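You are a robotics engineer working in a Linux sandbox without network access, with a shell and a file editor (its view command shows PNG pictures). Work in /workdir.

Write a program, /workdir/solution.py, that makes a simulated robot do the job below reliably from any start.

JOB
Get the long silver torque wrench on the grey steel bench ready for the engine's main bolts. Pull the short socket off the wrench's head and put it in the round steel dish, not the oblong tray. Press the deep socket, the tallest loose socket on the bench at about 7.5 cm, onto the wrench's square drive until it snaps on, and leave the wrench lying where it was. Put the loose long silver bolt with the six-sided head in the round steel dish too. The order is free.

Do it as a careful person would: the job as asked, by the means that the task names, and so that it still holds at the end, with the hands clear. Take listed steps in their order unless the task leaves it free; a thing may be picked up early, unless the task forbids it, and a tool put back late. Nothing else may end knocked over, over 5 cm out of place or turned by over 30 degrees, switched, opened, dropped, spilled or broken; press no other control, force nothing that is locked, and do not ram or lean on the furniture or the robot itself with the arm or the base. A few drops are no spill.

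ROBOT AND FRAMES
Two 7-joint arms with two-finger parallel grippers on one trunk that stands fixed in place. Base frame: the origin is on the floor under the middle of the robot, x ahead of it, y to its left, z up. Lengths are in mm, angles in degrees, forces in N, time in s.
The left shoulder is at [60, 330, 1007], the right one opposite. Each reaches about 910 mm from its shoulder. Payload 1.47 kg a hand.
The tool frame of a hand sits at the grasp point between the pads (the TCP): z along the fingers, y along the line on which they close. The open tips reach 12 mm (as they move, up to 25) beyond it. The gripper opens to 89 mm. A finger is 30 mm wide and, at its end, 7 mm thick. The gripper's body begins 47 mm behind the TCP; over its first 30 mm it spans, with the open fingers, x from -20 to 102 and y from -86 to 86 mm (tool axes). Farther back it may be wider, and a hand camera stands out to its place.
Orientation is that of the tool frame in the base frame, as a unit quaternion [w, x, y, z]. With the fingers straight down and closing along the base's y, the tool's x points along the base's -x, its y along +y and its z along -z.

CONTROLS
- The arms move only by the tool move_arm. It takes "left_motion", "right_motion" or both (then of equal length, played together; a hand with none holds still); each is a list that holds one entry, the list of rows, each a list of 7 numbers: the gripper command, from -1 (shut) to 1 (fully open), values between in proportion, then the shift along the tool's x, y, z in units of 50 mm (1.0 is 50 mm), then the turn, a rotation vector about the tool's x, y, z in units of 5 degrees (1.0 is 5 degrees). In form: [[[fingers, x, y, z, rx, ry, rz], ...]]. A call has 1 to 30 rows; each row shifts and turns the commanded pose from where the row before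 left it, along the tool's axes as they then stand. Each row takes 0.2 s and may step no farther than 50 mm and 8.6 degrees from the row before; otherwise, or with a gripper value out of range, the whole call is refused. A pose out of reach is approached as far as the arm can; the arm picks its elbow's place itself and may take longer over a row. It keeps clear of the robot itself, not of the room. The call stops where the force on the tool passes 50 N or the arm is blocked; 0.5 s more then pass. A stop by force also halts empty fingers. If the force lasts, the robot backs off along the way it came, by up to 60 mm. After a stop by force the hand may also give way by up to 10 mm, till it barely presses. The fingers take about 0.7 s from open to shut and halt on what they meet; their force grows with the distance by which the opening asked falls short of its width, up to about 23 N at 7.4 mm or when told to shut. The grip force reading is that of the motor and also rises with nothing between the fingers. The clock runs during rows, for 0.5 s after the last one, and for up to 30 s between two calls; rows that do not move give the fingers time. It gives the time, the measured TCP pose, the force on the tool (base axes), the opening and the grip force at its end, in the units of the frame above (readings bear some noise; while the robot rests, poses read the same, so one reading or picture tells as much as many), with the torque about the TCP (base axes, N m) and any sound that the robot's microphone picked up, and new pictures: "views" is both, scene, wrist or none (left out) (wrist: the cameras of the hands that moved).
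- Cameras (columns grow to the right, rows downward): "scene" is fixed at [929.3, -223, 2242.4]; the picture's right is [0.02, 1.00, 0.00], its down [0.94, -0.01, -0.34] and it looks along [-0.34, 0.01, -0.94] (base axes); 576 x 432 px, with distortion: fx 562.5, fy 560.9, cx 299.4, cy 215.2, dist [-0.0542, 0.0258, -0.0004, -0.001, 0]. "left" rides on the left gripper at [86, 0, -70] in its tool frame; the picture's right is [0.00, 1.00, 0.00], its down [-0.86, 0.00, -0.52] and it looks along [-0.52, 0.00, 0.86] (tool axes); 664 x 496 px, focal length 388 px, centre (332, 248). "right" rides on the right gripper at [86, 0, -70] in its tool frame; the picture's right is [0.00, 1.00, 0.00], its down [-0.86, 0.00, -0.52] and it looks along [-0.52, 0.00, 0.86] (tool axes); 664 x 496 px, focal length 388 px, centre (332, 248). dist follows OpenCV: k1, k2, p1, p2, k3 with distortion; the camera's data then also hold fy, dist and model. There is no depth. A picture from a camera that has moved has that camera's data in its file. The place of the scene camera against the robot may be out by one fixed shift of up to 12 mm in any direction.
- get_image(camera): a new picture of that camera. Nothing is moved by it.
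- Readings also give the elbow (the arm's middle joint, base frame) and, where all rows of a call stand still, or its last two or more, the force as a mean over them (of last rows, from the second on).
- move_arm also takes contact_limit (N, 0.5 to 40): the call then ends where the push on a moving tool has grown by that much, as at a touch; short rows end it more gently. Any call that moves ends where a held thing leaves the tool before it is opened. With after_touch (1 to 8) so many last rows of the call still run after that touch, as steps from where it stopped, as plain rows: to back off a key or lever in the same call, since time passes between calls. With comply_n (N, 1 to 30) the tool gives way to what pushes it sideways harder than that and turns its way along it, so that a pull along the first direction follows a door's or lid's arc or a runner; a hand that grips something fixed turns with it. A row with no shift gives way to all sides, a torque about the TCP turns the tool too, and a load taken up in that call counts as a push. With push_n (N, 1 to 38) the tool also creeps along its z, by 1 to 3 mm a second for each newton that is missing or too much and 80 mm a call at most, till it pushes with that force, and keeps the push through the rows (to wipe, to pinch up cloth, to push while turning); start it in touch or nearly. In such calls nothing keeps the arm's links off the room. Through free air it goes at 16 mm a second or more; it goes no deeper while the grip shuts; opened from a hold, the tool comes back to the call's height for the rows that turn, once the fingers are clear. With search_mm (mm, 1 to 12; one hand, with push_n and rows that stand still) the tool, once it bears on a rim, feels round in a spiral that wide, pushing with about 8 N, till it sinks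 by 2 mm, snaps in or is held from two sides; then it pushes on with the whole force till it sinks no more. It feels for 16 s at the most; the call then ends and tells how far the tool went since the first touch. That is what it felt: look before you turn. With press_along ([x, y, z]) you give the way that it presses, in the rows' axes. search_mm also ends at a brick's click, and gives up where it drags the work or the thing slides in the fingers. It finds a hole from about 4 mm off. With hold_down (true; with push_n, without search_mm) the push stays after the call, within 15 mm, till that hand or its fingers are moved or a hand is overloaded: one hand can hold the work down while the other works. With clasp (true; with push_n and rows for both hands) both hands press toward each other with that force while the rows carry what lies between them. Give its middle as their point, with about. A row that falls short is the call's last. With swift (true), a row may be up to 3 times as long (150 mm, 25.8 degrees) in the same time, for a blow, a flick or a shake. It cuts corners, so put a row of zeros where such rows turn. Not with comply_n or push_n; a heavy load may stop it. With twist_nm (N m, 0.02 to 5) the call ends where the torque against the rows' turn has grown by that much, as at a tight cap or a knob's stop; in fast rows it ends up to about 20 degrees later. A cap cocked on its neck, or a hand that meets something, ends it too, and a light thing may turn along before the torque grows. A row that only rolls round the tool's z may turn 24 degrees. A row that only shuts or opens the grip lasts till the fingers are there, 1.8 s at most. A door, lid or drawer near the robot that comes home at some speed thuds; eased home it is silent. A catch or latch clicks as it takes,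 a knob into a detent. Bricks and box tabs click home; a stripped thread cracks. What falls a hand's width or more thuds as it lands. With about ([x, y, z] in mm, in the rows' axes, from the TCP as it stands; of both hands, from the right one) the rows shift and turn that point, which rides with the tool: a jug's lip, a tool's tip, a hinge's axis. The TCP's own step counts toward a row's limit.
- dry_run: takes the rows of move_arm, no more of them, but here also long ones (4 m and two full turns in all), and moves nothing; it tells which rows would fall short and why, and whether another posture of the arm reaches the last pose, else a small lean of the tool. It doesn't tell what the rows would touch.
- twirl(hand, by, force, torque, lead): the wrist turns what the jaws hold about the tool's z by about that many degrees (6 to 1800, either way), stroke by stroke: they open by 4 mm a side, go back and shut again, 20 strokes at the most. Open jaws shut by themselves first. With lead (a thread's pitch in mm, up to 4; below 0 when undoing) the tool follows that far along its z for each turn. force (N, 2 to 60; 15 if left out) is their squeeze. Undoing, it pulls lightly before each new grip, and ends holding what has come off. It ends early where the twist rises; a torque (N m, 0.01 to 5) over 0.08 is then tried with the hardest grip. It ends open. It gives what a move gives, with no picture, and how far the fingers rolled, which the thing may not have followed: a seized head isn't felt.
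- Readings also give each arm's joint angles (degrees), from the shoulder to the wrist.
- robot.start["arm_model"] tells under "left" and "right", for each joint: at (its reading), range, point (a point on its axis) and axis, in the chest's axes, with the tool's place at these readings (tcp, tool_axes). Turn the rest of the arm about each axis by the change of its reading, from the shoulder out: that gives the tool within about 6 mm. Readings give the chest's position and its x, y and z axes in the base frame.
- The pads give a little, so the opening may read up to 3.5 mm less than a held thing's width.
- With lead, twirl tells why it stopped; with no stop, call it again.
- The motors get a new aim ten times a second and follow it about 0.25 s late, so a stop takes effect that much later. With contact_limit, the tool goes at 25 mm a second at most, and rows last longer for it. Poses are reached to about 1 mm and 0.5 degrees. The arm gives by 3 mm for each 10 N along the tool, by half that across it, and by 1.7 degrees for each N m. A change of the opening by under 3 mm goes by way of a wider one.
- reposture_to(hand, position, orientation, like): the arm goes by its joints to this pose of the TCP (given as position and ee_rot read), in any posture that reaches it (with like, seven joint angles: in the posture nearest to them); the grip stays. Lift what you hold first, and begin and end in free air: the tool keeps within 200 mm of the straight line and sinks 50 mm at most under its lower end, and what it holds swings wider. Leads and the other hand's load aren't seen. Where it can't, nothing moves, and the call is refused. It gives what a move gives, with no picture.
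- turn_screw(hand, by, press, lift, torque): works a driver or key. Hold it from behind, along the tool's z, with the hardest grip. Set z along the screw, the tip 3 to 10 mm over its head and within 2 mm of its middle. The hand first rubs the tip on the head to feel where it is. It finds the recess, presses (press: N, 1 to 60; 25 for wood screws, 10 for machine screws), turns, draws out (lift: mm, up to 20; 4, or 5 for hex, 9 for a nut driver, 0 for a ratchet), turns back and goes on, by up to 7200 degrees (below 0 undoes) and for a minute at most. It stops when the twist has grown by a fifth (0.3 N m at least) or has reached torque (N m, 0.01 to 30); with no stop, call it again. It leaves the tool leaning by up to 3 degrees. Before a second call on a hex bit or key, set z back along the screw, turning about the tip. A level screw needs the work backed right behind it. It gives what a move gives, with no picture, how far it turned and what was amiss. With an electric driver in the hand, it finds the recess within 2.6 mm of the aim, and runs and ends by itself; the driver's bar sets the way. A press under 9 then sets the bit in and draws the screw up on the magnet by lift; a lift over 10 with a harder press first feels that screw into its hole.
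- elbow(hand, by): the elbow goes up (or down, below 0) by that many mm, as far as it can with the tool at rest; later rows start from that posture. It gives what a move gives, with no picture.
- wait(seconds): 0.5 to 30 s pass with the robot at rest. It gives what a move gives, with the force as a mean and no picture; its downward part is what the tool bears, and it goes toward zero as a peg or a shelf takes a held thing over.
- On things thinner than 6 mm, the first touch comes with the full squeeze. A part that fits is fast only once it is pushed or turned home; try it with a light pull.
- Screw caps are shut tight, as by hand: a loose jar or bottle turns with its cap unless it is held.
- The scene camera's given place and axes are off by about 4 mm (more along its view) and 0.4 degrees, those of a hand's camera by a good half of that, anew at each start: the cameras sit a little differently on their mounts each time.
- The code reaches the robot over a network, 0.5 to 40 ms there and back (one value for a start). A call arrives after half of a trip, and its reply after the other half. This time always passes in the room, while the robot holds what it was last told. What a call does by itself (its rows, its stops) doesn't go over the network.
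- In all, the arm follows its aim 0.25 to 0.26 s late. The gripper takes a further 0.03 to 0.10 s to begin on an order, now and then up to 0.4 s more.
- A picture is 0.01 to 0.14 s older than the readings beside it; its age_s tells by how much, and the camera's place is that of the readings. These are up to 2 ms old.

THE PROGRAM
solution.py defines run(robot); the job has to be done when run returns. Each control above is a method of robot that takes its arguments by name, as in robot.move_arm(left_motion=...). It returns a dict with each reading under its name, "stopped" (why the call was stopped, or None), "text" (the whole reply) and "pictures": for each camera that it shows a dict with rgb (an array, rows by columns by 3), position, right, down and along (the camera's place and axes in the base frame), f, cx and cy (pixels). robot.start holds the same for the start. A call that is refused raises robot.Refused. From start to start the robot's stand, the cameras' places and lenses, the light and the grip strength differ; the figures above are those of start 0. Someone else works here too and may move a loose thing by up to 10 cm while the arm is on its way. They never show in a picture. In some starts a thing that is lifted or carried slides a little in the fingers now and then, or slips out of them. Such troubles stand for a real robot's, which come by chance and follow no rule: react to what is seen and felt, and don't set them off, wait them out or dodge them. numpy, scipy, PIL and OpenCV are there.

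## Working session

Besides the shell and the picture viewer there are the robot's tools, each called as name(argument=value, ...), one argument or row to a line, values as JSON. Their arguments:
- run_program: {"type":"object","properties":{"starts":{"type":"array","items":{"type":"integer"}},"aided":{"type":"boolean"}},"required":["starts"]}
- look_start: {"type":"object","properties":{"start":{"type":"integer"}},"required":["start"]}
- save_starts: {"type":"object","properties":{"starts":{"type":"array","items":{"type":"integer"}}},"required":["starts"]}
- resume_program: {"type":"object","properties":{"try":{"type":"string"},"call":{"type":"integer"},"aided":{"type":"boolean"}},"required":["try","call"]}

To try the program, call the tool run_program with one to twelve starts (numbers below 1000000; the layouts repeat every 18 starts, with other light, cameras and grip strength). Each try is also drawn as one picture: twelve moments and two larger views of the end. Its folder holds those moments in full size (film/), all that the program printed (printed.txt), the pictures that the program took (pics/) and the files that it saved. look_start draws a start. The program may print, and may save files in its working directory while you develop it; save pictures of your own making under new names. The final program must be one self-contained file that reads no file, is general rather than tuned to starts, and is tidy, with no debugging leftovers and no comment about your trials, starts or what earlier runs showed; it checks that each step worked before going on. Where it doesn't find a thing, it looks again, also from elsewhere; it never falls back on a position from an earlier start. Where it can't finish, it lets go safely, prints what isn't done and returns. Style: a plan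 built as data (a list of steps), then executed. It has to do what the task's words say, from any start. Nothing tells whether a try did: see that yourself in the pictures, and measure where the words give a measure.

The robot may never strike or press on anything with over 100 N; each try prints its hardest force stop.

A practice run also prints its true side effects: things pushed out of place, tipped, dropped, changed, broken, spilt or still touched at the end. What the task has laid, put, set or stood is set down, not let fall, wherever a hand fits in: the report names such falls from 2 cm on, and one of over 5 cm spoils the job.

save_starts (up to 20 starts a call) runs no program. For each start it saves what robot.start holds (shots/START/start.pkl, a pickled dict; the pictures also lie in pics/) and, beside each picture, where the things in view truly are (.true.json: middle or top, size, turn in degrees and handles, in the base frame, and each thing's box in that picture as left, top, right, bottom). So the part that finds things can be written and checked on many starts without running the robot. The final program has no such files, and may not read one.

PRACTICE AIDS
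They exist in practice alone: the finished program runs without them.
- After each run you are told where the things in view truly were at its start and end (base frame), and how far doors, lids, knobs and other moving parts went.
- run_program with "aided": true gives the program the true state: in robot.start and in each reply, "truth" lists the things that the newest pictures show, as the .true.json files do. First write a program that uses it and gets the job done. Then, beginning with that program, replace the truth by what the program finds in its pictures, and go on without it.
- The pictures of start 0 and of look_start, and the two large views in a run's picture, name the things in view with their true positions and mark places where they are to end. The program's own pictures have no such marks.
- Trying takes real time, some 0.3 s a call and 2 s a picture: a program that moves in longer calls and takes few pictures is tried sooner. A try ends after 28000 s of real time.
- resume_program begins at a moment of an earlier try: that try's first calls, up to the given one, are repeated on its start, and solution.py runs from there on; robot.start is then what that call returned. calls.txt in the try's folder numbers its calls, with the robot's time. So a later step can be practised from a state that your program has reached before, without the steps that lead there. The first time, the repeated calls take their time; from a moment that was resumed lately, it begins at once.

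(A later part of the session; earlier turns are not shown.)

View /tmp/m.png

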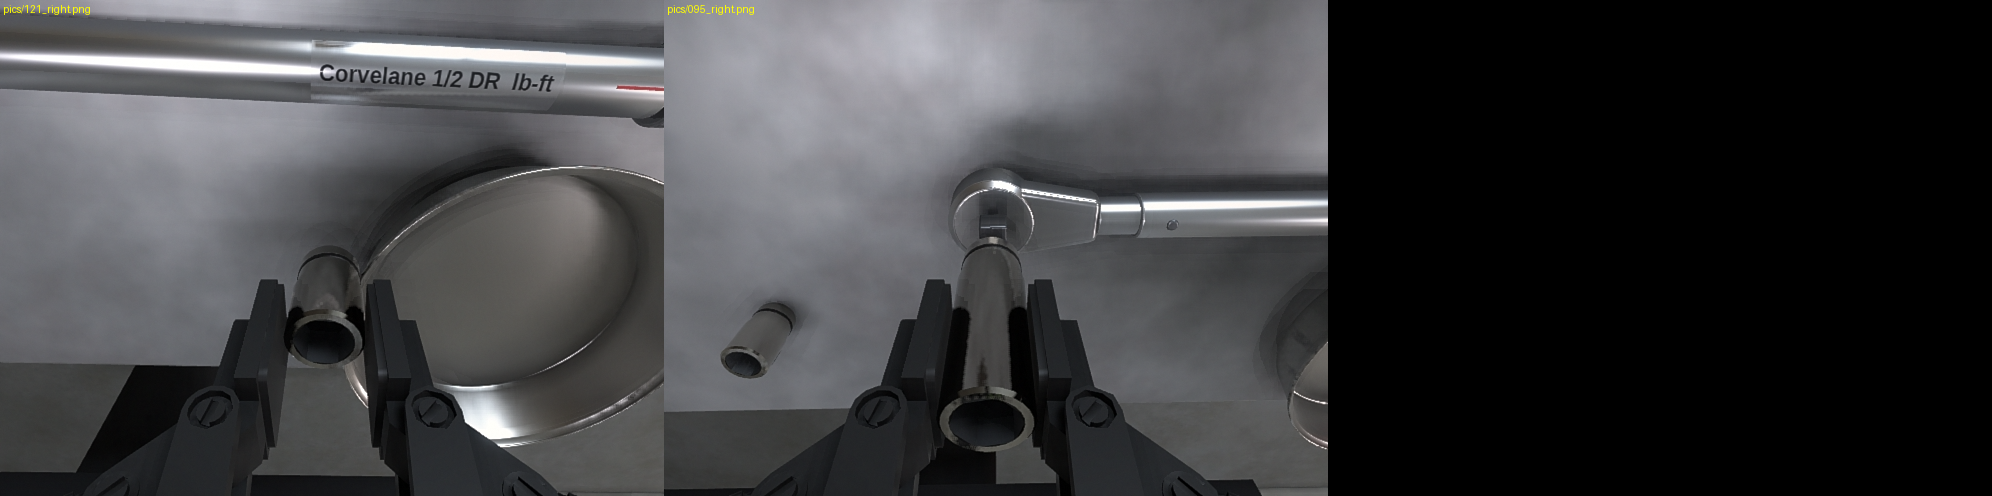

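```bash
cd /workdir; cat dev/mk.sh; wc -l dev/*.py; cat dev/p1.py
```

```text
#!/bin/bash
cd /workdir; cat dev/p1.py dev/p2.py > dev/core.py; cat dev/core.py dev/hooks.py $1 > solution.py; python3 -c "import solution" && rm -f log.txt
    59 dev/base.py
   824 dev/core.py
    12 dev/crop.py
    67 dev/hooks.py
    41 dev/ik.py
    16 dev/lg.py
    12 dev/mont.py
   296 dev/p1.py
   528 dev/p2.py
   196 dev/percept.py
    22 dev/pics.py
    14 dev/rect.py
    49 dev/statics.py
    24 dev/t_find.py
     9 dev/t_fing.py
    14 dev/t_fing2.py
  2183 total
"""Readies a torque wrench: swaps its short socket for the deep one, and puts the short socket and a bolt in the dish.

Things are found by fitting outlines of their shapes to the edges in the hand cameras' pictures. Each step of
the plan looks first, acts if it is not yet done, and then looks again. Lengths are in mm, angles in degrees.
"""
import itertools
import math
from dataclasses import dataclass
from typing import Callable, NamedTuple

import cv2
import numpy as np
import scipy.fft
import scipy.ndimage
from scipy.spatial.transform import Rotation

# The robot
UP = np.array([0.0, 0.0, 1.0])
SHOULDER = np.array([60.0, 330.0, 1007.0])
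UPRIGHT_REACH, TILTED_REACH = 695.0, 790.0
OPEN, FINGER_TIP = 89.0, 25.0
CAMERA_PLACE, CAMERA_TILT = np.array([86.0, 0.0, -70.0]), 31.2
CAMERA_AXES = Rotation.from_euler("y", -CAMERA_TILT, degrees=True).apply([[0, 1, 0], [-1, 0, 0], [0, 0, 1]])

# The parts
SHORT, DEEP, BOLT, DISH, WRENCH = "short socket", "deep socket", "bolt", "dish", "wrench"
LENGTH = {SHORT: 40.0, DEEP: 75.0}
WIDTH = {SHORT: 25.4, DEEP: 25.4, BOLT: 11.0}
SOCKET_RADIUS, DISH_RADIUS, DISH_HEIGHT, DISH_FLOOR = 12.7, 74.5, 42.0, 14.0
SEAT_HEIGHT, DRIVE_HEIGHT, SHAFT_HEIGHT = 24.5, 37.0, 25.0

# The way of working
CLOSE_LOOK, WIDE_LOOK = 270.0, 400.0
CARRY_HEIGHT = 54.0
HOLD_DISTANCE, HOLD_FORCE, PULL_PITCH, PRESS_FORCE = 130.0, 30.0, 44.0, 25.0
WEAK_MATCH, FAIR_MATCH, GOOD_MATCH = 0.35, 0.48, 0.56
TRIES = 6


class Setback(Exception):
    """An attempt went wrong; the step may be tried again."""


class Load(NamedTuple):
    """What a hand carries, and how far its underside hangs below the tool."""
    hand: "Hand"
    name: str
    hang: float


# ---------------------------------------------------------------------------------------------------- geometry

def spin(axis, degrees):
    return Rotation.from_euler(axis, degrees, degrees=True).as_matrix()


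def heading(degrees):
    return spin("z", degrees)[:, 0]


def bearing(vector):
    return math.degrees(math.atan2(vector[1], vector[0]))


def apart(a, b):
    return math.hypot(a[0] - b[0], a[1] - b[1])


def wrapped(degrees, period=360):
    return (degrees + period / 2) % period - period / 2


def at_height(place, height):
    return np.array([place[0], place[1], height])


def tool_axes(facing, pitch=0.0):
    """Fingers down with the camera's side toward the given bearing, then tipped that way by the pitch."""
    return spin("z", facing) @ np.diag([1.0, -1.0, -1.0]) @ spin("y", pitch)


# ------------------------------------------------------------------------------------------------------ shapes
# An edge is a point, a direction and a signed radius, which makes it the visible side of a round bar.

def line(start, end, gap=3.0, radius=0.0):
    start, way = np.array(start, float), np.subtract(end, start)
    length = np.linalg.norm(way)
    count = max(2, round(length / gap))
    return [[*(start + way * (i + 0.5) / count), *(way / length), radius] for i in range(count)]


def bar(start, end, radius, gap=3.0):
    return line(start, end, gap, radius) + line(start, end, gap, -radius)


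def both_sides(start, end, gap=3.0):
    return line(start, end, gap) + line(np.multiply(start, [1, -1, 1]), np.multiply(end, [1, -1, 1]), gap)


def ring(radius, height, count, first=0, last=360):
    angles = np.radians(first + (last - first) * (np.arange(count) + 0.5) / count)
    return [[radius * math.cos(a), radius * math.sin(a), height, -math.sin(a), math.cos(a), 0, 0] for a in angles]


def moved(edges, axes, origin):
    """The edges as given in another frame, whose axes are the rows of a matrix."""
    edges = np.array(edges)
    return np.c_[(edges[:, :3] - origin) @ np.transpose(axes), edges[:, 3:6] @ np.transpose(axes), edges[:, 6]]


@dataclass(frozen=True, eq=False)
class Shape:
    """A thing's outline over the surface that it rests on, and the room that it takes there."""
    edges: np.ndarray
    level: float = 0.0
    yaws: range = range(1)
    span: tuple = (0.0, 0.0)
    radius: float = 0.0
    top: float = 0.0


def standing_socket(length):
    edges = ring(SOCKET_RADIUS, length, 40) + ring(9.2, length, 20) + bar([0, 0, 10], [0, 0, length], SOCKET_RADIUS, 4)
    return Shape(np.array(edges), length, radius=SOCKET_RADIUS, top=length)


def lying_socket(length):
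    """The drive end, with its groove, lies toward +x."""
    half, middle = length / 2, SOCKET_RADIUS
    edges = bar([-half, 0, middle], [half - 14, 0, middle], SOCKET_RADIUS, 2)
    edges += bar([half - 10, 0, middle], [half, 0, middle], 11, 2)
    edges += line([-half, -10, 16], [-half, 10, 16], 1.5) + line([half, -8, 16], [half, 8, 16], 1.5)
    return Shape(np.array(edges), middle, range(0, 360, 5), (8 - half, half - 8), SOCKET_RADIUS, 2 * SOCKET_RADIUS)


STANDING = {name: standing_socket(length) for name, length in LENGTH.items()}
LYING = {name: lying_socket(length) for name, length in LENGTH.items()}
DISH_SHAPE = Shape(np.array(ring(DISH_RADIUS, 41, 120)), 41, radius=DISH_RADIUS, top=DISH_HEIGHT)
BOLT_SHAPE = Shape(np.array(
    bar([-45, 0, 5.5], [28, 0, 10], 5.4) + bar([32, 0, 10], [42, 0, 10.5], 8.2, 1.5)
    + line([-46, -4, 7], [-46, 4, 7], 1.5) + line([43, -7, 13], [43, 7, 13], 2)
    + both_sides([28.8, 6, 11], [28.8, 10, 11], 1)), 9, range(0, 360, 5), (-40, 36), 10, 21)
WRENCH_SHAPE = Shape(np.array(
    ring(19.2, 24, 40) + ring(21.5, 21, 24, 60, 300) + both_sides([16, 15.5, 22], [48, 10.4, 22])
    + line([48.5, -9, 22], [48.5, 9, 22]) + bar([51, 0, 15], [68, 0, 15], 9.2)
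    + bar([72, 0, 15], [120, 0, 15], 11, 5)), 20, range(0, 360, 4), (0, 445), 22, DRIVE_HEIGHT)
DRIVE_SHAPE = Shape(np.vstack([
    moved(line([6.3, -5, DRIVE_HEIGHT], [6.3, 5, DRIVE_HEIGHT], 1), spin("z", turn), 0) for turn in range(0, 360, 90)
]), DRIVE_HEIGHT, range(0, 90, 6))
SHAPES = {
    WRENCH: [WRENCH_SHAPE], DISH: [DISH_SHAPE], BOLT: [BOLT_SHAPE],
    DEEP: [STANDING[DEEP], LYING[DEEP]], SHORT: [STANDING[SHORT], LYING[SHORT]],
}
OPEN_FINGERS = Shape(moved(
    both_sides([-11, 45, 10.5], [11, 45, 10.5], 1) + both_sides([-14.5, 45, 7], [-14.5, 45, -18], 1)
    + both_sides([15, 53, 10], [15, 53, -5], 1) + both_sides([15, 48, 10.5], [15, 52, 10.5], 0.5),
    CAMERA_AXES, CAMERA_PLACE))


@dataclass
class Thing:
    """A shape at a pose: x, y, the height of the surface under it, and its yaw."""
    shape: Shape
    pose: np.ndarray
    match: float = 0.0

    @property
    def place(self):
        return self.pose[:3]

    def distance(self, points):
        """How far each point is from the thing's footprint, seen from above."""
        local = (np.atleast_2d(points)[:, :2] - self.pose[:2]) @ spin("z", self.pose[3])[:2, :2]
        beyond = np.hypot(local[:, 0] - np.clip(local[:, 0], *self.shape.span), local[:, 1]) - self.shape.radius
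        return np.abs(beyond + 5) - 5 if self.shape is DISH_SHAPE else beyond


# ---------------------------------------------------------------------------------------------------- pictures

def edge_field(rgb):
    """Each pixel's edge strength (0 to 1) with its direction doubled, so that either side may be the lighter."""
    grey = cv2.GaussianBlur(np.log(rgb.astype(np.float32).mean(2) + 25), (0, 0), 0.7)
    slope = cv2.Sobel(grey, cv2.CV_32F, 1, 0, scale=1 / 8) + 1j * cv2.Sobel(grey, cv2.CV_32F, 0, 1, scale=1 / 8)
    field = slope ** 2 / (np.abs(slope) ** 2 + 0.02 ** 2)
    return cv2.GaussianBlur(np.dstack([field.real, field.imag]).astype(np.float32), (0, 0), 0.6)


class View:
    """A picture's edges, with the place and the axes (right, down, along) of its camera."""

    def __init__(self, picture, place, axes):
        self.place, self.axes = np.array(place, float), np.array(axes, float)
        self.focus, self.middle = picture["f"], np.array([picture["cx"], picture["cy"]]) - 0.5
        self.edges = edge_field(picture["rgb"])
        self.clear = np.ones(self.edges.shape[:2], np.float32)

    def project(self, points):
        local = (points - self.place) @ self.axes.T
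        return self.middle + self.focus * local[..., :2] / np.maximum(local[..., 2:], 1)

    def hide(self, corners):
        outline = cv2.convexHull(self.project(corners).astype(np.int32))
        cv2.fillConvexPoly(self.clear, outline, 0)
        self.edges *= self.clear[..., None]

    def sample(self, pixels):
        """The edge field at these pixels, and whether each of them is in view."""
        pixels = pixels.astype(np.float32)
        edges, clear = (cv2.remap(layer, pixels, None, cv2.INTER_LINEAR) for layer in (self.edges, self.clear))
        return edges[..., 0] + 1j * edges[..., 1], clear

    def compare(self, shape, poses):
        """The shares of the shape's outline that are matched and that are in view, for each pose."""
        turns = Rotation.from_euler("z", -poses[:, 3:], degrees=True).as_matrix()
        points, ways = shape.edges[:, :3] @ turns + poses[:, None, :3], shape.edges[:, 3:6] @ turns
        sight = points - self.place
        aside = np.cross(ways, sight)
        size = np.linalg.norm(aside, axis=2) + 1e-9
        points = points + aside * (shape.edges[:, 6] / size)[..., None]
        weights = size / np.linalg.norm(sight, axis=2)
        pixels = self.project(points)
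        drawn = self.project(points + ways) - pixels
        edges, clear = self.sample(pixels)
        agreement = -(edges * np.exp(-2j * np.arctan2(drawn[..., 1], drawn[..., 0]))).real
        return np.average(agreement, 1, weights), np.average(clear, 1, weights)

    def plan(self, points):
        """The edge field at a level grid of points, with its directions as they lie on that level."""
        pixels = self.project(points)
        edges, clear = self.sample(pixels)
        along_x, along_y = np.gradient(pixels[..., 0] + 1j * pixels[..., 1], axis=(0, 1))
        slope = np.conj(np.sqrt(edges))
        return np.abs(edges) * np.exp(2j * np.arctan2((slope * along_y).real, (slope * along_x).real)), clear


def rate(shape, poses, views):
    """How well the shape matches at each pose, from 0 to 1; a mostly hidden shape cannot rate high."""
    matched, seen = np.sum([view.compare(shape, poses) for view in views], axis=0)
    return matched / np.maximum(seen, 0.75)


def lattice(*values):
    return np.array(list(itertools.product(*values)), float)


def best_of(shape, poses, views):
    ratings = np.concatenate([rate(shape, part, views) for part in np.array_split(poses, len(poses) // 1000 + 1)])
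    return Thing(shape, poses[ratings.argmax()], float(ratings.max()))


def refine(shape, pose, views, steps):
    """The best fit within some four steps of the pose; a step of zero keeps that coordinate."""
    offsets = lattice(*[step * np.array([0, -1, 1, -2, 2]) if step else [0] for step in steps])
    for scale in (1, 1 / 2, 1 / 4, 1 / 8):
        found = best_of(shape, pose + offsets * scale, views)
        pose = found.pose
    return found


def search(shape, views, middle, reach, free_height=0.0, count=6, cell=1.5):
    """The best fits of a shape that rests at the middle's height, within reach (x, y) of the middle."""
    level = shape.edges[np.abs(shape.edges[:, 5]) < 0.5]
    ways = level[:, 3] + 1j * level[:, 4]
    spots = (level[:, 0] + 1j * level[:, 1] + 1j * ways * level[:, 6]) / cell
    margin = int(np.abs(spots).max()) + 2
    size = np.array([scipy.fft.next_fast_len(int(2 * half / cell) + 2 * margin) for half in reach])
    grid = middle[:3] + np.dstack([*(np.indices(size) - size[:, None, None] / 2) * cell, np.zeros(size)])
    edges, seen = (sum(parts) for parts in zip(*(view.plan(grid + shape.level * UP) for view in views)))
    spectrum = scipy.fft.fft2((edges / np.maximum(seen, 1)).astype(np.complex64))
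    best, best_yaw = np.full(size, -np.inf), np.zeros(size)
    for yaw in shape.yaws:
        turn = np.exp(1j * math.radians(yaw))
        cells = np.round(spots * turn)
        stamp = np.zeros(size, np.complex64)
        np.add.at(stamp, (cells.real.astype(int), cells.imag.astype(int)), -(ways * turn) ** 2)
        fit = scipy.fft.ifft2(spectrum * np.conj(scipy.fft.fft2(stamp))).real
        best_yaw[fit > best] = yaw
        best = np.maximum(best, fit)
    peaks = np.argwhere((best == scipy.ndimage.maximum_filter(best, 7))[margin:-margin, margin:-margin]) + margin
    peaks = sorted(map(tuple, peaks), key=lambda peak: -best[peak])[:count]
    steps = [1, 1, free_height / 4, 1.5 if len(shape.yaws) > 1 else 0]
    return [refine(shape, np.r_[grid[peak], best_yaw[peak]], views, steps) for peak in peaks]


def best_match(things):
    return max(things, key=lambda thing: thing.match, default=None)


def camera_mount(picture):
    """How a hand camera sits off its given place (shift and roll), from where it shows the open fingers."""
    views = [View(picture, np.zeros(3), np.eye(3))]
    across = np.arange(-8, 8.1, 0.5)
    rough = best_of(OPEN_FINGERS, lattice(across, across, across[::2], [0]), views)
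    return refine(OPEN_FINGERS, rough.pose, views, [0.4, 0.4, 0.8, 0.3])
```

```bash
cd /workdir; cat dev/p2.py
```

```text
# ------------------------------------------------------------------------------------------------------- hands

class Hand:
    """One arm with its gripper and its camera. Its orientation is given as a facing and a pitch (see tool_axes)."""

    def __init__(self, robot, side):
        self.robot, self.side, self.reading = robot, side, robot.start
        self.sign = 1 if side == "left" else -1
        self.shoulder = SHOULDER * [1, self.sign, 1]
        self.aperture = OPEN
        self.mount = Thing(OPEN_FINGERS, np.zeros(4))
        self.parked = False

    def read(self, name):
        return np.array(self.reading[f"{self.side}_{name}"], float)

    @property
    def position(self):
        return self.read("position")

    @property
    def axes(self):
        return Rotation.from_quat(np.roll(self.read("ee_rot"), -1)).as_matrix()

    @property
    def attitude(self):
        facing = bearing(self.axes[:, 1]) + 90
        return facing, math.degrees(math.atan2(self.axes[:, 2] @ heading(facing), -self.axes[2, 2]))

    @property
    def opening(self):
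        return float(self.read("grip_width"))

    @property
    def holding(self):
        return self.aperture == 0 and self.opening > 5

    def outward(self, place):
        return bearing(place[:2] - self.shoulder[:2])

    def reaches(self, place):
        return apart(place, self.shoulder) <= UPRIGHT_REACH

    def row(self, shift=(0, 0, 0), turn=(0, 0, 0)):
        return [float(value) for value in (2 * self.aperture / OPEN - 1, *np.divide(shift, 50), *np.divide(turn, 5))]

    def rows(self, goal, attitude, pace):
        """Rows from the present pose to the goal; the wrist turns by way of the middle of its range."""
        start, goal_attitude = np.array(self.attitude), np.array(attitude, float)
        for pair, place in ((start, self.position), (goal_attitude, goal)):
            pair[0] = self.outward(place) + wrapped(pair[0] - self.outward(place))
        way = goal - self.position
        count = math.ceil(max(np.linalg.norm(way) / pace, np.linalg.norm(goal_attitude - start) / 7, 1))
        frames = [self.axes] + [tool_axes(*pair) for pair in np.linspace(start, goal_attitude, count + 1)[1:]]
        return [self.row(before.T @ way / count, Rotation.from_matrix(before.T @ after).as_rotvec(degrees=True))
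                for before, after in itertools.pairwise(frames)]

    def play(self, rows, **options):
        """Plays the rows and tells whether they ended at a touch, or at the end of a search, as was asked for."""
        self.parked = False
        for first in range(0, len(rows), 30):
            self.reading = self.robot.move_arm(**{f"{self.side}_motion": [rows[first:first + 30]]}, **options)
            stopped = self.reading["stopped"]
            if stopped and ("search_mm" in options or "changed by as much as was asked" in stopped):
                return True
            if stopped:
                raise Setback(f"the {self.side} hand {stopped}")
        return False

    def go(self, position, attitude=None, within=4.0, pace=40.0):
        """Moves through free air, and makes up for what the arm falls short."""
        attitude = attitude or self.attitude
        for _ in range(3):
            self.play(self.rows(position, attitude, pace) + [self.row()] * 2)
            if np.linalg.norm(self.position - position) <= within:
                return
        if np.linalg.norm(self.position - position) > within + 3:
            raise Setback(f"the {self.side} hand does not get to {np.round(position)}")

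    def shift(self, way, pace=25.0, settle=1, **options):
        count = math.ceil(max(np.linalg.norm(way) / pace, 1))
        return self.play([self.row(self.axes.T @ way / count)] * count + [self.row()] * settle, **options)

    def feel(self, way, limit=4.0):
        """Shifts gently, and tells whether a touch ended it."""
        return self.shift(way, 4.0, settle=0, contact_limit=limit)

    def push(self, force, **options):
        self.play([self.row()] * 6, push_n=force, **options)

    def fingers(self, aperture):
        self.aperture = aperture
        self.play([self.row()])

    def swing(self, position, attitude, elbow_out=False):
        """Goes by the joints, well above the bench, to a posture with the wrist in the middle of its range."""
        azimuth = self.outward(position)
        if elbow_out:
            like = self.sign * np.array([45, 0, 58, 0, -95, 0, 48]) + [azimuth, 60, 0, 80, 0, 32, 0]
        else:
            like = [azimuth, 10, 0, 105, 0, 55, wrapped(azimuth - attitude[0])]
        orientation = np.roll(Rotation.from_matrix(tool_axes(*attitude)).as_quat(), 1)
        self.parked = False
        self.reading = self.robot.reposture_to(
            hand=self.side, position=position.tolist(), orientation=orientation.tolist(), like=np.array(like).tolist())
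        if self.reading["stopped"]:
            raise Setback(f"the {self.side} hand {self.reading['stopped']}")

    def rise(self, height):
        if self.position[2] < height - 10:
            self.go(at_height(self.position, height), within=10)

    def picture(self):
        return self.robot.get_image(camera=self.side)["pictures"][self.side]

    def look(self):
        """A view from the hand's camera, set right for its mount and with the fingers left out."""
        picture = self.picture()
        if self.mount.match < 0.8 and self.opening > OPEN - 1:
            self.mount = best_match([self.mount, camera_mount(picture)])
        mount = self.mount.pose if self.mount.match > FAIR_MATCH else np.zeros(4)
        given = np.array([picture["right"], picture["down"], picture["along"]])
        axes = spin("z", mount[3]) @ given
        view = View(picture, picture["position"] - mount[:3] @ axes, axes)
        tip = 14 + 13 * math.sqrt(max(0.0, 1 - self.opening / OPEN))
        finger = np.array([[x, y + self.opening / 2, z] for x in (-18, 18)
                           for y, z in ((-2, tip), (10, tip), (-2, -45), (22, -40))])
        for side in (1, -1):
            view.hide(picture["position"] + (finger * [1, side, 1] - CAMERA_PLACE) @ CAMERA_AXES.T @ given)
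        return view

    def look_down(self, place, height):
        """A view straight down on the place from that height, or from as near to it as the arm gets."""
        attitude = self.outward(place), CAMERA_TILT
        distance = min(apart(place, self.shoulder), TILTED_REACH - 0.5 * max(0.0, height - SHOULDER[2] - 90))
        camera = at_height(self.shoulder + distance * heading(attitude[0]), height)
        self.aperture = OPEN
        self.go(camera - tool_axes(*attitude) @ CAMERA_PLACE, attitude, within=8)
        return self.look()


# --------------------------------------------------------------------------------------------------------- job

class Job:
    """The two hands, what is known of the bench, and the checks and actions of the plan's steps."""

    def __init__(self, robot):
        self.robot = robot
        self.left, self.right = Hand(robot, "left"), Hand(robot, "right")
        self.bench = None
        self.things = {}
        self.surveys = 0
        self.load = None
        self.doubted = None
        self.on_drive = None
        self.snapped = False

    # ---- getting about

    def other(self, hand):
        return self.right if hand is self.left else self.left

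    def hand_for(self, place):
        """The hand that serves the dish if it reaches the place, or else the nearer one."""
        hands = sorted((self.right, self.left), key=lambda hand: apart(hand.shoulder, self.things[DISH].place))
        return hands[0] if hands[0].reaches(place) else min(hands, key=lambda hand: apart(hand.shoulder, place))

    def park(self, hand):
        if not hand.parked:
            if self.bench is not None:
                hand.rise(self.bench + 170)
            hand.swing(hand.shoulder + [400, 90 * hand.sign, 90], (0, CAMERA_TILT))
            hand.parked = True

    def look_down(self, hand, place, height):
        self.park(self.other(hand))
        hand.rise(self.bench + 140)
        return hand.look_down(place, self.bench + height)

    def room(self, points, ignoring=()):
        """How far the points stay, sideways, from the known things that reach up to them."""
        points = np.atleast_2d(points)
        return min((thing.distance(points)[points[:, 2] < thing.pose[2] + thing.shape.top + 6].min(initial=999)
                    for name, thing in self.things.items() if name not in ignoring), default=999)

    def roomiest(self, hand, position, facings, aperture, ignoring, pitch=0.0):
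        """Of the facings, one that leaves the hand room and turns the wrist little."""
        fingers = [[x, side * (aperture / 2 + y), z] for x in (-15, 0, 15) for side in (-1, 1)
                   for y, z in ((0, FINGER_TIP), (8, FINGER_TIP), (14, -5), (28, -25))]
        parts = np.vstack([fingers, lattice(np.linspace(-20, 102, 8), np.linspace(-70, 70, 8), [-47])])

        def merit(facing):
            room = self.room(position + parts @ tool_axes(facing, pitch).T, ignoring)
            return min(room, 12) - (wrapped(facing - hand.outward(position)) / 55) ** 4
        return max(facings, key=merit)

    # ---- finding things

    def spot(self, name, views, middle, reach, least=FAIR_MATCH):
        """Searches the views for a thing, away from the others that are known; None if it is not there."""
        dish = self.things[DISH]
        small = name not in (WRENCH, DISH)
        others = [thing for other, thing in self.things.items() if other != name and small]
        fits = []
        for shape in SHAPES[name]:
            fits += [fit for fit in search(shape, views, at_height(middle, self.bench), reach)
                     if not small or apart(fit.place, dish.place) > DISH_RADIUS]
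            if small and apart(middle, dish.place) < max(reach) + DISH_RADIUS:
                fits += [fit for fit in search(shape, views, dish.place + DISH_FLOOR * UP, (55, 55), count=4)
                         if apart(fit.place, dish.place) < DISH_RADIUS - 15]
        found = best_match(fit for fit in fits
                           if all(other.distance(fit.place) > 5 - other.shape.radius * 0.4 for other in others if other is not dish))
        return found if found and found.match > least else None

    def sweep(self, ahead):
        """Views of the whole bench in front of the robot, from well above it."""
        views = []
        for hand in (self.right, self.left):
            self.park(self.other(hand))
            self.park(hand)
            hand.aperture = OPEN
            for forward, aside in ((0, 110), (20, -40), (0, -190)):
                camera = hand.shoulder + [ahead + forward, aside * hand.sign, 215]
                hand.go(camera - tool_axes(0, CAMERA_TILT) @ CAMERA_PLACE, (0, CAMERA_TILT), within=10)
                views.append(hand.look())
        return views

    def survey(self):
        ahead = (500, 580, 420)[self.surveys % 3]
        self.surveys += 1
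        views, middle, reach = self.sweep(ahead), np.array([ahead + 130, 0]), (230, 720)
        if self.bench is None:
            dish = best_match(thing for drop in range(80, 400, 20) for thing in
                              search(DISH_SHAPE, views, at_height(middle, SHOULDER[2] - drop), reach, 14, 1, 3))
            if dish.match < FAIR_MATCH:
                raise Setback("the dish is not in view")
            self.bench, self.things[DISH] = dish.pose[2], dish
        for name in (WRENCH, DEEP, BOLT):
            found = self.things.get(name) or self.spot(name, views, middle, reach)
            if found:
                self.things[name] = found

    def all_found(self):
        return all(name in self.things for name in (WRENCH, DEEP, BOLT, DISH))

    def locate(self, name, hand=None):
        """Finds a thing anew from close above it, looking round about if it is no longer where it was."""
        last = self.things[name].place
        lookouts = [(last, CLOSE_LOOK)] + [(last + [x, y, 0], WIDE_LOOK)
                                           for x, y in ((-20, 0), (-60, 170), (-60, -170), (110, 0))]
        for place, height in lookouts:
            for _ in range(3):
                view = self.look_down(hand or self.hand_for(place), place, height)
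                found = self.spot(name, [view], view.place, (0.55 * height, 0.7 * height),
                                  GOOD_MATCH if height == CLOSE_LOOK else FAIR_MATCH)
                if found is None:
                    break
                if height == CLOSE_LOOK and apart(found.place, place) < 30:
                    self.things[name] = found
                    return view
                place, height = found.place, CLOSE_LOOK
        found = self.spot(name, self.sweep(500), np.array([650, 0]), (250, 720))
        if found:
            self.things[name] = found
        raise Setback(f"the {name} is not where it was")

    def still_there(self, name, view):
        """Fits a thing again close to where it was; None if the view does not bear that out."""
        thing = self.things[name]
        found = refine(thing.shape, thing.pose, [view], [1, 1, 0, 0.5 if len(thing.shape.yaws) > 1 else 0])
        return found if found.match > WEAK_MATCH else None

    def inspect_drive(self):
        """Looks at the wrench's head from two places and notes which socket, if any, sits on its drive."""
        views = [self.locate(WRENCH)]
        pose = self.things[WRENCH].pose
        views.append(self.look_down(self.hand_for(pose), pose[:3] + 55 * heading(pose[3]), CLOSE_LOOK))
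        fits = {name: refine(shape, pose + [0, 0, SEAT_HEIGHT + 5, 0], views, [0.7, 0.7, 3, 0])
                for name, shape in STANDING.items()}
        fits[None] = best_match(refine(DRIVE_SHAPE, pose + [0, 0, 0, yaw], views, [0.5, 0.5, 0, 4])
                                for yaw in range(0, 90, 30))
        name = max(fits, key=lambda name: fits[name].match)
        if fits[name].match < WEAK_MATCH:
            raise Setback("the wrench's drive cannot be made out")
        self.on_drive = name
        if name:
            self.things[name] = fits[name]

    def free_spot(self, ignoring):
        """A clear place that both hands reach, between the known things and so surely on the bench."""
        corners = cv2.convexHull(np.array([thing.place[:2] for thing in self.things.values()], np.float32))

        def merit(place):
            inside = cv2.pointPolygonTest(corners, (float(place[0]), float(place[1])), True)
            overreach = max(apart(place, hand.shoulder) for hand in (self.left, self.right)) - UPRIGHT_REACH + 15
            return min(self.room(place, ignoring), 130) + min(inside, 25) + 3 * min(inside, 0) - 5 * max(overreach, 0)
        return max(lattice(range(350, 700, 10), range(-150, 151, 10), [self.bench]), key=merit)

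    # ---- handling things

    def close_on(self, hand, name, position):
        """Comes down round a thing from just above it, and shuts the fingers on it."""
        if hand.feel(position - hand.position):
            if hand.position[2] > position[2] + 5:
                raise Setback(f"the fingers met something over the {name}")
            hand.shift(3 * UP)
        hand.fingers(0)
        if not -4 < hand.opening - WIDTH[name] < 3:
            hand.fingers(min(max(hand.opening, WIDTH[name]) + 16, OPEN))
            raise Setback(f"the fingers did not close on the {name}")

    def pick_up(self, hand, name, pitch=0.0):
        """Takes hold of a thing from above, and notes how far its underside hangs below the tool."""
        thing = self.things[name]
        hand.aperture = WIDTH[name] + 22
        if thing.shape is STANDING.get(name):
            position = thing.place + max(thing.shape.top - 15, FINGER_TIP + 4) * UP
            facings = hand.outward(position) + np.arange(-90, 91, 15)
        else:
            position = thing.place + (FINGER_TIP + 2) * UP + (6 if name == BOLT else 0) * heading(thing.pose[3])
            facings = thing.pose[3] + np.array([0, 180])
        attitude = self.roomiest(hand, position, facings, hand.aperture, [name]), pitch
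        hand.go(at_height(position, thing.pose[2] + max(thing.shape.top, 45) + 40), attitude, within=1.5)
        seen_twice = self.doubted is not None and apart(self.doubted, thing.place) < 3
        if not self.still_there(name, hand.look()) and not seen_twice:
            self.doubted = thing.place.copy()
            raise Setback(f"the {name} is no longer seen under the hand")
        self.close_on(hand, name, position)
        self.load = Load(hand, name, hand.position[2] - thing.pose[2])

    def carry(self, goal, attitude=None):
        """Takes the held thing over to the goal, low but clear of what is in the way."""
        hand, name, hang = self.load
        start = hand.position
        path = np.linspace(start, at_height(goal, start[2]), int(apart(start, goal) / 10) + 2)
        height = self.bench + CARRY_HEIGHT
        for other, thing in self.things.items():
            if other != name and thing.distance(path).min() < 45:
                height = max(height, thing.pose[2] + thing.shape.top + 12)
        try:
            hand.rise(height + hang + 8) if False else hand.go(at_height(start, height + hang), pace=15)
            hand.go(at_height(goal, height + hang), attitude, within=2.5, pace=20)
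        finally:
            self.things[name].pose[:2] = hand.position[:2]

    def set_down(self, floor):
        """Lowers the held thing till it rests on a floor of that height, lets go and draws the hand up."""
        hand, name, hang = self.load
        if not hand.feel((floor + hang - 14 - hand.position[2]) * UP, 3):
            raise Setback(f"there is nothing under the {name}")
        if hand.position[2] > floor + hang + 16:
            raise Setback(f"the {name} met something on its way down")
        self.things[name].pose[2] = floor
        self.let_go(hand)

    def put_aside(self):
        self.carry(self.free_spot([self.load.name]))
        self.set_down(self.bench)

    def let_go(self, hand):
        self.load = None
        hand.fingers(min(hand.opening + 16, OPEN))
        hand.shift(60 * UP, 12)

    # ---- the short socket comes off

    def short_is_off(self):
        self.inspect_drive()
        return self.on_drive != SHORT

    def hold_wrench(self, hand, shaft):
        """Presses the wrench on the bench with the shut fingers; the touch also tells the bench's height."""
        hand.aperture = 0
        hand.go(at_height(shaft, self.bench + 130), (self.things[WRENCH].pose[3], 0), pace=30)
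        hand.go(at_height(shaft, self.bench + SHAFT_HEIGHT + FINGER_TIP + 15), within=1.5)
        if not hand.feel(-25 * UP):
            raise Setback("the wrench's shaft is not under the hand")
        error = hand.position[2] - SHAFT_HEIGHT - FINGER_TIP - self.bench
        if abs(error) < 7:
            self.bench += error
            for thing in self.things.values():
                thing.pose[2] += error
        hand.push(HOLD_FORCE, hold_down=True)

    def pull_off(self):
        """One hand holds the wrench down by its shaft; the other pulls the socket up and stands it on the bench."""
        wrench = self.things[WRENCH]
        shaft = wrench.place + HOLD_DISTANCE * heading(wrench.pose[3])
        holder = self.right if shaft[1] < wrench.place[1] else self.left
        puller = self.other(holder)
        self.hold_wrench(holder, shaft)

        attitude = puller.outward(wrench.place), PULL_PITCH
        grasp = (SEAT_HEIGHT + 27) * UP - 6 * tool_axes(*attitude)[:, 2]
        puller.aperture = WIDTH[SHORT] + 24
        puller.swing(wrench.place + grasp + 130 * UP - 70 * heading(attitude[0]), attitude, elbow_out=True)
        puller.go(wrench.place + grasp + 60 * UP, attitude)
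        socket = best_match(search(STANDING[SHORT], [puller.look()], wrench.place + SEAT_HEIGHT * UP, (15, 15)))
        if socket is None or socket.match < WEAK_MATCH:
            raise Setback("the short socket is not under the hand")
        position = at_height(socket.place, self.bench) + grasp
        puller.go(position + 40 * UP, attitude, within=1.5)
        self.close_on(puller, SHORT, position)
        start = puller.position[2]
        for _ in range(4):
            puller.shift(10 * UP, 2, settle=2)
            if puller.position[2] > start + 15:
                break
        else:
            puller.shift(-35 * UP, 5)
            raise Setback("the short socket does not come off")
        if not puller.holding:
            raise Setback("the fingers slid off the short socket")
        self.load = Load(puller, SHORT, start - self.bench - SEAT_HEIGHT)
        self.put_aside()
        self.park(puller)
        holder.shift(70 * UP, 8)

    # ---- the deep socket goes on

    def deep_is_on(self):
        if self.snapped or self.on_drive is not None:
            self.inspect_drive()
        return self.snapped and self.on_drive == DEEP

    def holds_fast(self, hand):
        """Tries the held socket with a light pull."""
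        for pulled in (3, 6):
            hand.shift(3 * UP, settle=3)
            if hand.read("mean force")[2] < -4.5:
                hand.shift(-pulled * UP)
                return True
        return False

    def press_on(self):
        if self.on_drive == SHORT:
            raise Setback("the short socket is in the way")
        drive = self.things[WRENCH].place
        hand = self.hand_for(drive)
        self.locate(DEEP, hand)
        self.pick_up(hand, DEEP)
        self.carry(drive, (self.things[WRENCH].pose[3] + 90, 0))
        self.still_there(WRENCH, hand.look())
        hand.go(at_height(drive, self.bench + DRIVE_HEIGHT + self.load.hang + 8), within=1)
        hand.feel(-30 * UP)
        hand.push(PRESS_FORCE, search_mm=5)
        self.snapped = self.holds_fast(hand)
        if not self.snapped:
            raise Setback("the deep socket did not snap on")
        self.let_go(hand)

    # ---- things go in the dish

    def in_dish(self, name):
        view = self.locate(name)
        self.things[DISH] = self.still_there(DISH, view) or self.things[DISH]
        return apart(self.things[name].place, self.things[DISH].place) < DISH_RADIUS - 15

    def stow(self, name):
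        """Puts a thing in the dish, or, if that is beyond this hand's reach, first where both hands get at it."""
        hand = self.hand_for(self.things[name].place)
        dish = self.things[DISH]
        self.pick_up(hand, name)
        if not hand.reaches(dish.place):
            return self.put_aside()
        facing = hand.outward(dish.place)
        if name == SHORT:
            goal = dish.place + 34 * heading(facing)
        else:
            away = bearing(dish.place - self.things[SHORT].place)
            goal = dish.place + 16 * heading(away)
            facing = hand.attitude[0] + wrapped(away + 90 - hand.attitude[0], 180)
        self.carry(goal, (facing, 0))
        if not self.still_there(DISH, hand.look()):
            raise Setback("the dish is not under the hand")
        self.set_down(self.bench + DISH_FLOOR)

    # ---- after a setback, and at the end

    def clear_hands(self):
        """Stands a carried thing on a clear place, lets go of all else, and takes both hands away."""
        if self.load:
            self.load.hand.fingers(0)
            if self.load.hand.holding:
                self.put_aside()
            self.load = None
        for hand in (self.left, self.right):
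            if hand.holding:
                self.let_go(hand)
        for hand in (self.left, self.right):
            self.park(hand)


@dataclass(frozen=True)
class Step:
    text: str
    is_done: Callable
    act: Callable
    subject: tuple = ()


PLAN = [
    Step("find the wrench, the deep socket, the dish and the bolt", Job.all_found, Job.survey),
    Step("pull the short socket off the wrench", Job.short_is_off, Job.pull_off),
    Step("press the deep socket onto the drive", Job.deep_is_on, Job.press_on),
    Step("put the short socket in the dish", Job.in_dish, Job.stow, (SHORT,)),
    Step("put the bolt in the dish", Job.in_dish, Job.stow, (BOLT,)),
]


def carry_out(job, step):
    for attempt in range(TRIES + 1):
        try:
            if step.is_done(job, *step.subject):
                return True
            if attempt < TRIES:
                step.act(job, *step.subject)
        except (Setback, job.robot.Refused) as setback:
            print(f"Setback in '{step.text}': {setback}")
            job.clear_hands()
    return False


def run(robot):
    job = Job(robot)
    undone = [step.text for step in PLAN if not carry_out(job, step)]
    job.clear_hands()
    print("Not done: " + "; ".join(undone) if undone else "All done.")
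```

```bash
cd /workdir; cat dev/hooks.py; cat dev/pics.py; cat dev/lg.py; ls runs; ls runs/012_start1 | head -30
```

```text
# ================= development hooks =================
import time as _time, traceback as _tb, pickle as _pk
_log = open('log.txt', 'w'); _n = [0]; _seen = {}
def _w(*a):
    print(*a, file=_log, flush=True)
def _f(v, d=1): return '[' + ' '.join(('%.' + str(d) + 'f') % x for x in np.ravel(v)) + ']'
_NAMES = {id(s): n + str(i) for n, l in SHAPES.items() for i, s in enumerate(l)}
def _t(t): return 'None' if t is None else '%s %s %.2f' % (_NAMES.get(id(t.shape), '?'), _f(t.pose), t.match)
class _Proxy:
    def __init__(s, r): s._r = r; s.start = r.start; s.Refused = r.Refused; s._truth(r.start)
    def _truth(s, r):
        for t in r.get('truth') or []:
            n = t['name']
            if n in ('torque wrench', 'socket', 'deep socket', 'spare main bolt', 'steel parts dish') and t['centre'][0] < 900:
                v = np.r_[t['centre'], t['yaw'], t['tilt']]
                if n not in _seen or np.abs(v - _seen[n]).max() > 0.9: _w('      TRUTH', n, _f(v, 0))
                _seen[n] = v
    def __getattr__(s, name):
        fn = getattr(s._r, name)
        def call(**kw):
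            _n[0] += 1
            try: r = fn(**kw)
            except Exception as e:
                _w('  #%d %s REFUSED %s' % (_n[0], name, e)); raise
            if name == 'get_image':
                _w('  #%d image %s' % (_n[0], kw['camera']))
            else:
                h = kw.get('hand') or ('left' if 'left_motion' in kw else 'right')
                rows = (kw.get(h + '_motion') or [[]])[0]
                opt = {k: v for k, v in kw.items() if k not in ('left_motion', 'right_motion', 'hand', 'position', 'orientation', 'like')}
                ex = [l[:150] for l in r['text'].split('\n') if not l.startswith(('clock', 'left_', 'right_', 'chest', 'left joints', 'right joints')) and l]
                _w('  #%d t%.0f %s %s n%d %s' % (_n[0], r['clock'], name[:4], h[0], len(rows), opt or ''), _f(r[h + '_position']), 'F' + _f(r.get(h + '_mean force', r[h + '_contact_force'])), 'w%.1f g%.0f' % (r[h + '_grip_width'], r[h + '_grip_force']), _f(r[h + '_joint angles'], 0), ex or '')
            s._truth(r)
            return r
        return call
def _wrap(cls, name):
    fn = getattr(cls, name)
    def w(*a, **k):
        if name not in _QUIET: _w('>', name, *[x for x in a if isinstance(x, str)])
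        try: r = fn(*a, **k)
        except Setback as e:
            _w('! %s: %s' % (name, e)); raise
        if name in _QUIET or isinstance(r, Thing): _w('   =', name, *[x for x in a if isinstance(x, str)], _t(r) if r is None or isinstance(r, Thing) else r)
        if name == 'inspect_drive': _w('   = on drive', a[0].on_drive, _t(a[0].things.get(a[0].on_drive)))
        if name == 'clear_hands' or name == 'pull_off': _w('   = bench', a[0].bench)
        if name == 'survey': _w('   = bench', a[0].bench, _t(a[0].things.get(DISH)), _t(a[0].left.mount), _t(a[0].right.mount))
        return r
    setattr(cls, name, w)
_QUIET = ('spot', 'still_there', 'free_spot', 'held_socket')
for _k in list(vars(Job)):
    if _k in _QUIET or _k in ('survey', 'locate', 'inspect_drive', 'pick_up', 'carry', 'set_down', 'pull_off', 'press_on', 'stow', 'clear_hands', 'stand_up', 'relay'): _wrap(Job, _k)
PLAN = [Step(s.text, getattr(Job, s.is_done.__name__), next((getattr(Job, k) for k in ('survey', 'pull_off', 'press_on', 'stow') if k == s.act.__name__), s.act), s.subject) for s in PLAN]
_bm = best_match
def best_match(things):
    things = sorted(things, key=lambda t: -t.match)
    if things and id(things[0].shape) in _NAMES:
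        o = next((t for t in things if apart(t.place, things[0].place) > 12), None)
        _w('     best', _t(things[0]), '| next', _t(o))
    return _bm(things)
_run = run
def run(robot):
    t = _time.process_time()
    try: _run(_Proxy(robot))
    except Exception: _w(_tb.format_exc()); print(_tb.format_exc()[-600:])
    _w('cpu', _time.process_time() - t)
import glob,re,json,sys,numpy as np,cv2
def rundir(r): return sorted(glob.glob('/workdir/runs/*'+r))[-1]
def table(r):
    d=rundir(r); L=open(d+'/log.txt').read().split('\n')
    fs=[f for f in sorted(glob.glob(d+'/pics/*.png')) if not f.split('/')[-1].startswith('000')]
    out={}; k=0; T={}; last={}
    for i,l in enumerate(L):
        m=re.match(r'\s+TRUTH (.*) \[(.*)\]',l)
        if m: T[m.group(1)]=np.array(m.group(2).split(),float)
        m=re.match(r'  #(\d+) t\d+ \w+ (\w) .*?\[([-\d. ]+)\] F.* w([\d.]+) g',l)
        if m: last[m.group(2)]=(np.array(m.group(3).split(),float),float(m.group(4)))
        m=re.match(r'  #(\d+) image (\w+)',l)
        if m and k<len(fs):
            out[int(m.group(1))]=dict(file=fs[k],side=m.group(2),truth=dict(T),tcp=last[m.group(2)[0]][0],width=last[m.group(2)[0]][1],next=L[i+1]); k+=1
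    return out
def picture(e):
    p=json.load(open(e['file'][:-3]+'json')); p={k:np.array(v) if isinstance(v,list) else v for k,v in p.items()}
    p['rgb']=cv2.imread(e['file'])[...,::-1].copy(); return p
if __name__=='__main__':
    for a in sys.argv[1:]:
        r,cs=a.split(':'); t=table(r)
        for c in cs.split(','): print(t[int(c)]['file'])
import sys,re
# lg.py run [from_call [to_call]] [-a]
a=[x for x in sys.argv[1:] if x[0]!='-']; full='-a' in sys.argv
import glob
f=glob.glob('/workdir/runs/*'+a[0]+'/log.txt')[-1]; lo=int(a[1]) if len(a)>1 else 0; hi=int(a[2]) if len(a)>2 else 1e9
n=0
for l in open(f):
    m=re.match(r'  #(\d+)',l)
    if m: n=int(m.group(1))
    if not lo<=n<=hi: continue
    l=l.rstrip()
    if m and not full and not l.endswith("]") : 
        if 'image' not in l: continue
    l=re.sub(r' \[-?\d+( -?\d+){6}\]','',l) if '-j' not in sys.argv else l
    l=re.sub(r"stopped in row (\d+) \(\w+ hand\): the force on the tool changed.*",r'TOUCH r\1',l).replace("'contact_limit'",'cl').replace('   ',' ')
    print(l[:190])
002_start0
003_start0
004_start0
005_start0
006_start1
007_start1
008_start0
009_start0
010_start12
010_start15
010_start2
010_start3
010_start5
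010_start6
010_start8
010_start9
011_start0
012_start1
012_start10
012_start11
012_start13
012_start4
012_start7
calls.txt
film
film.png
log.txt
pics
printed.txt
solution.py
```

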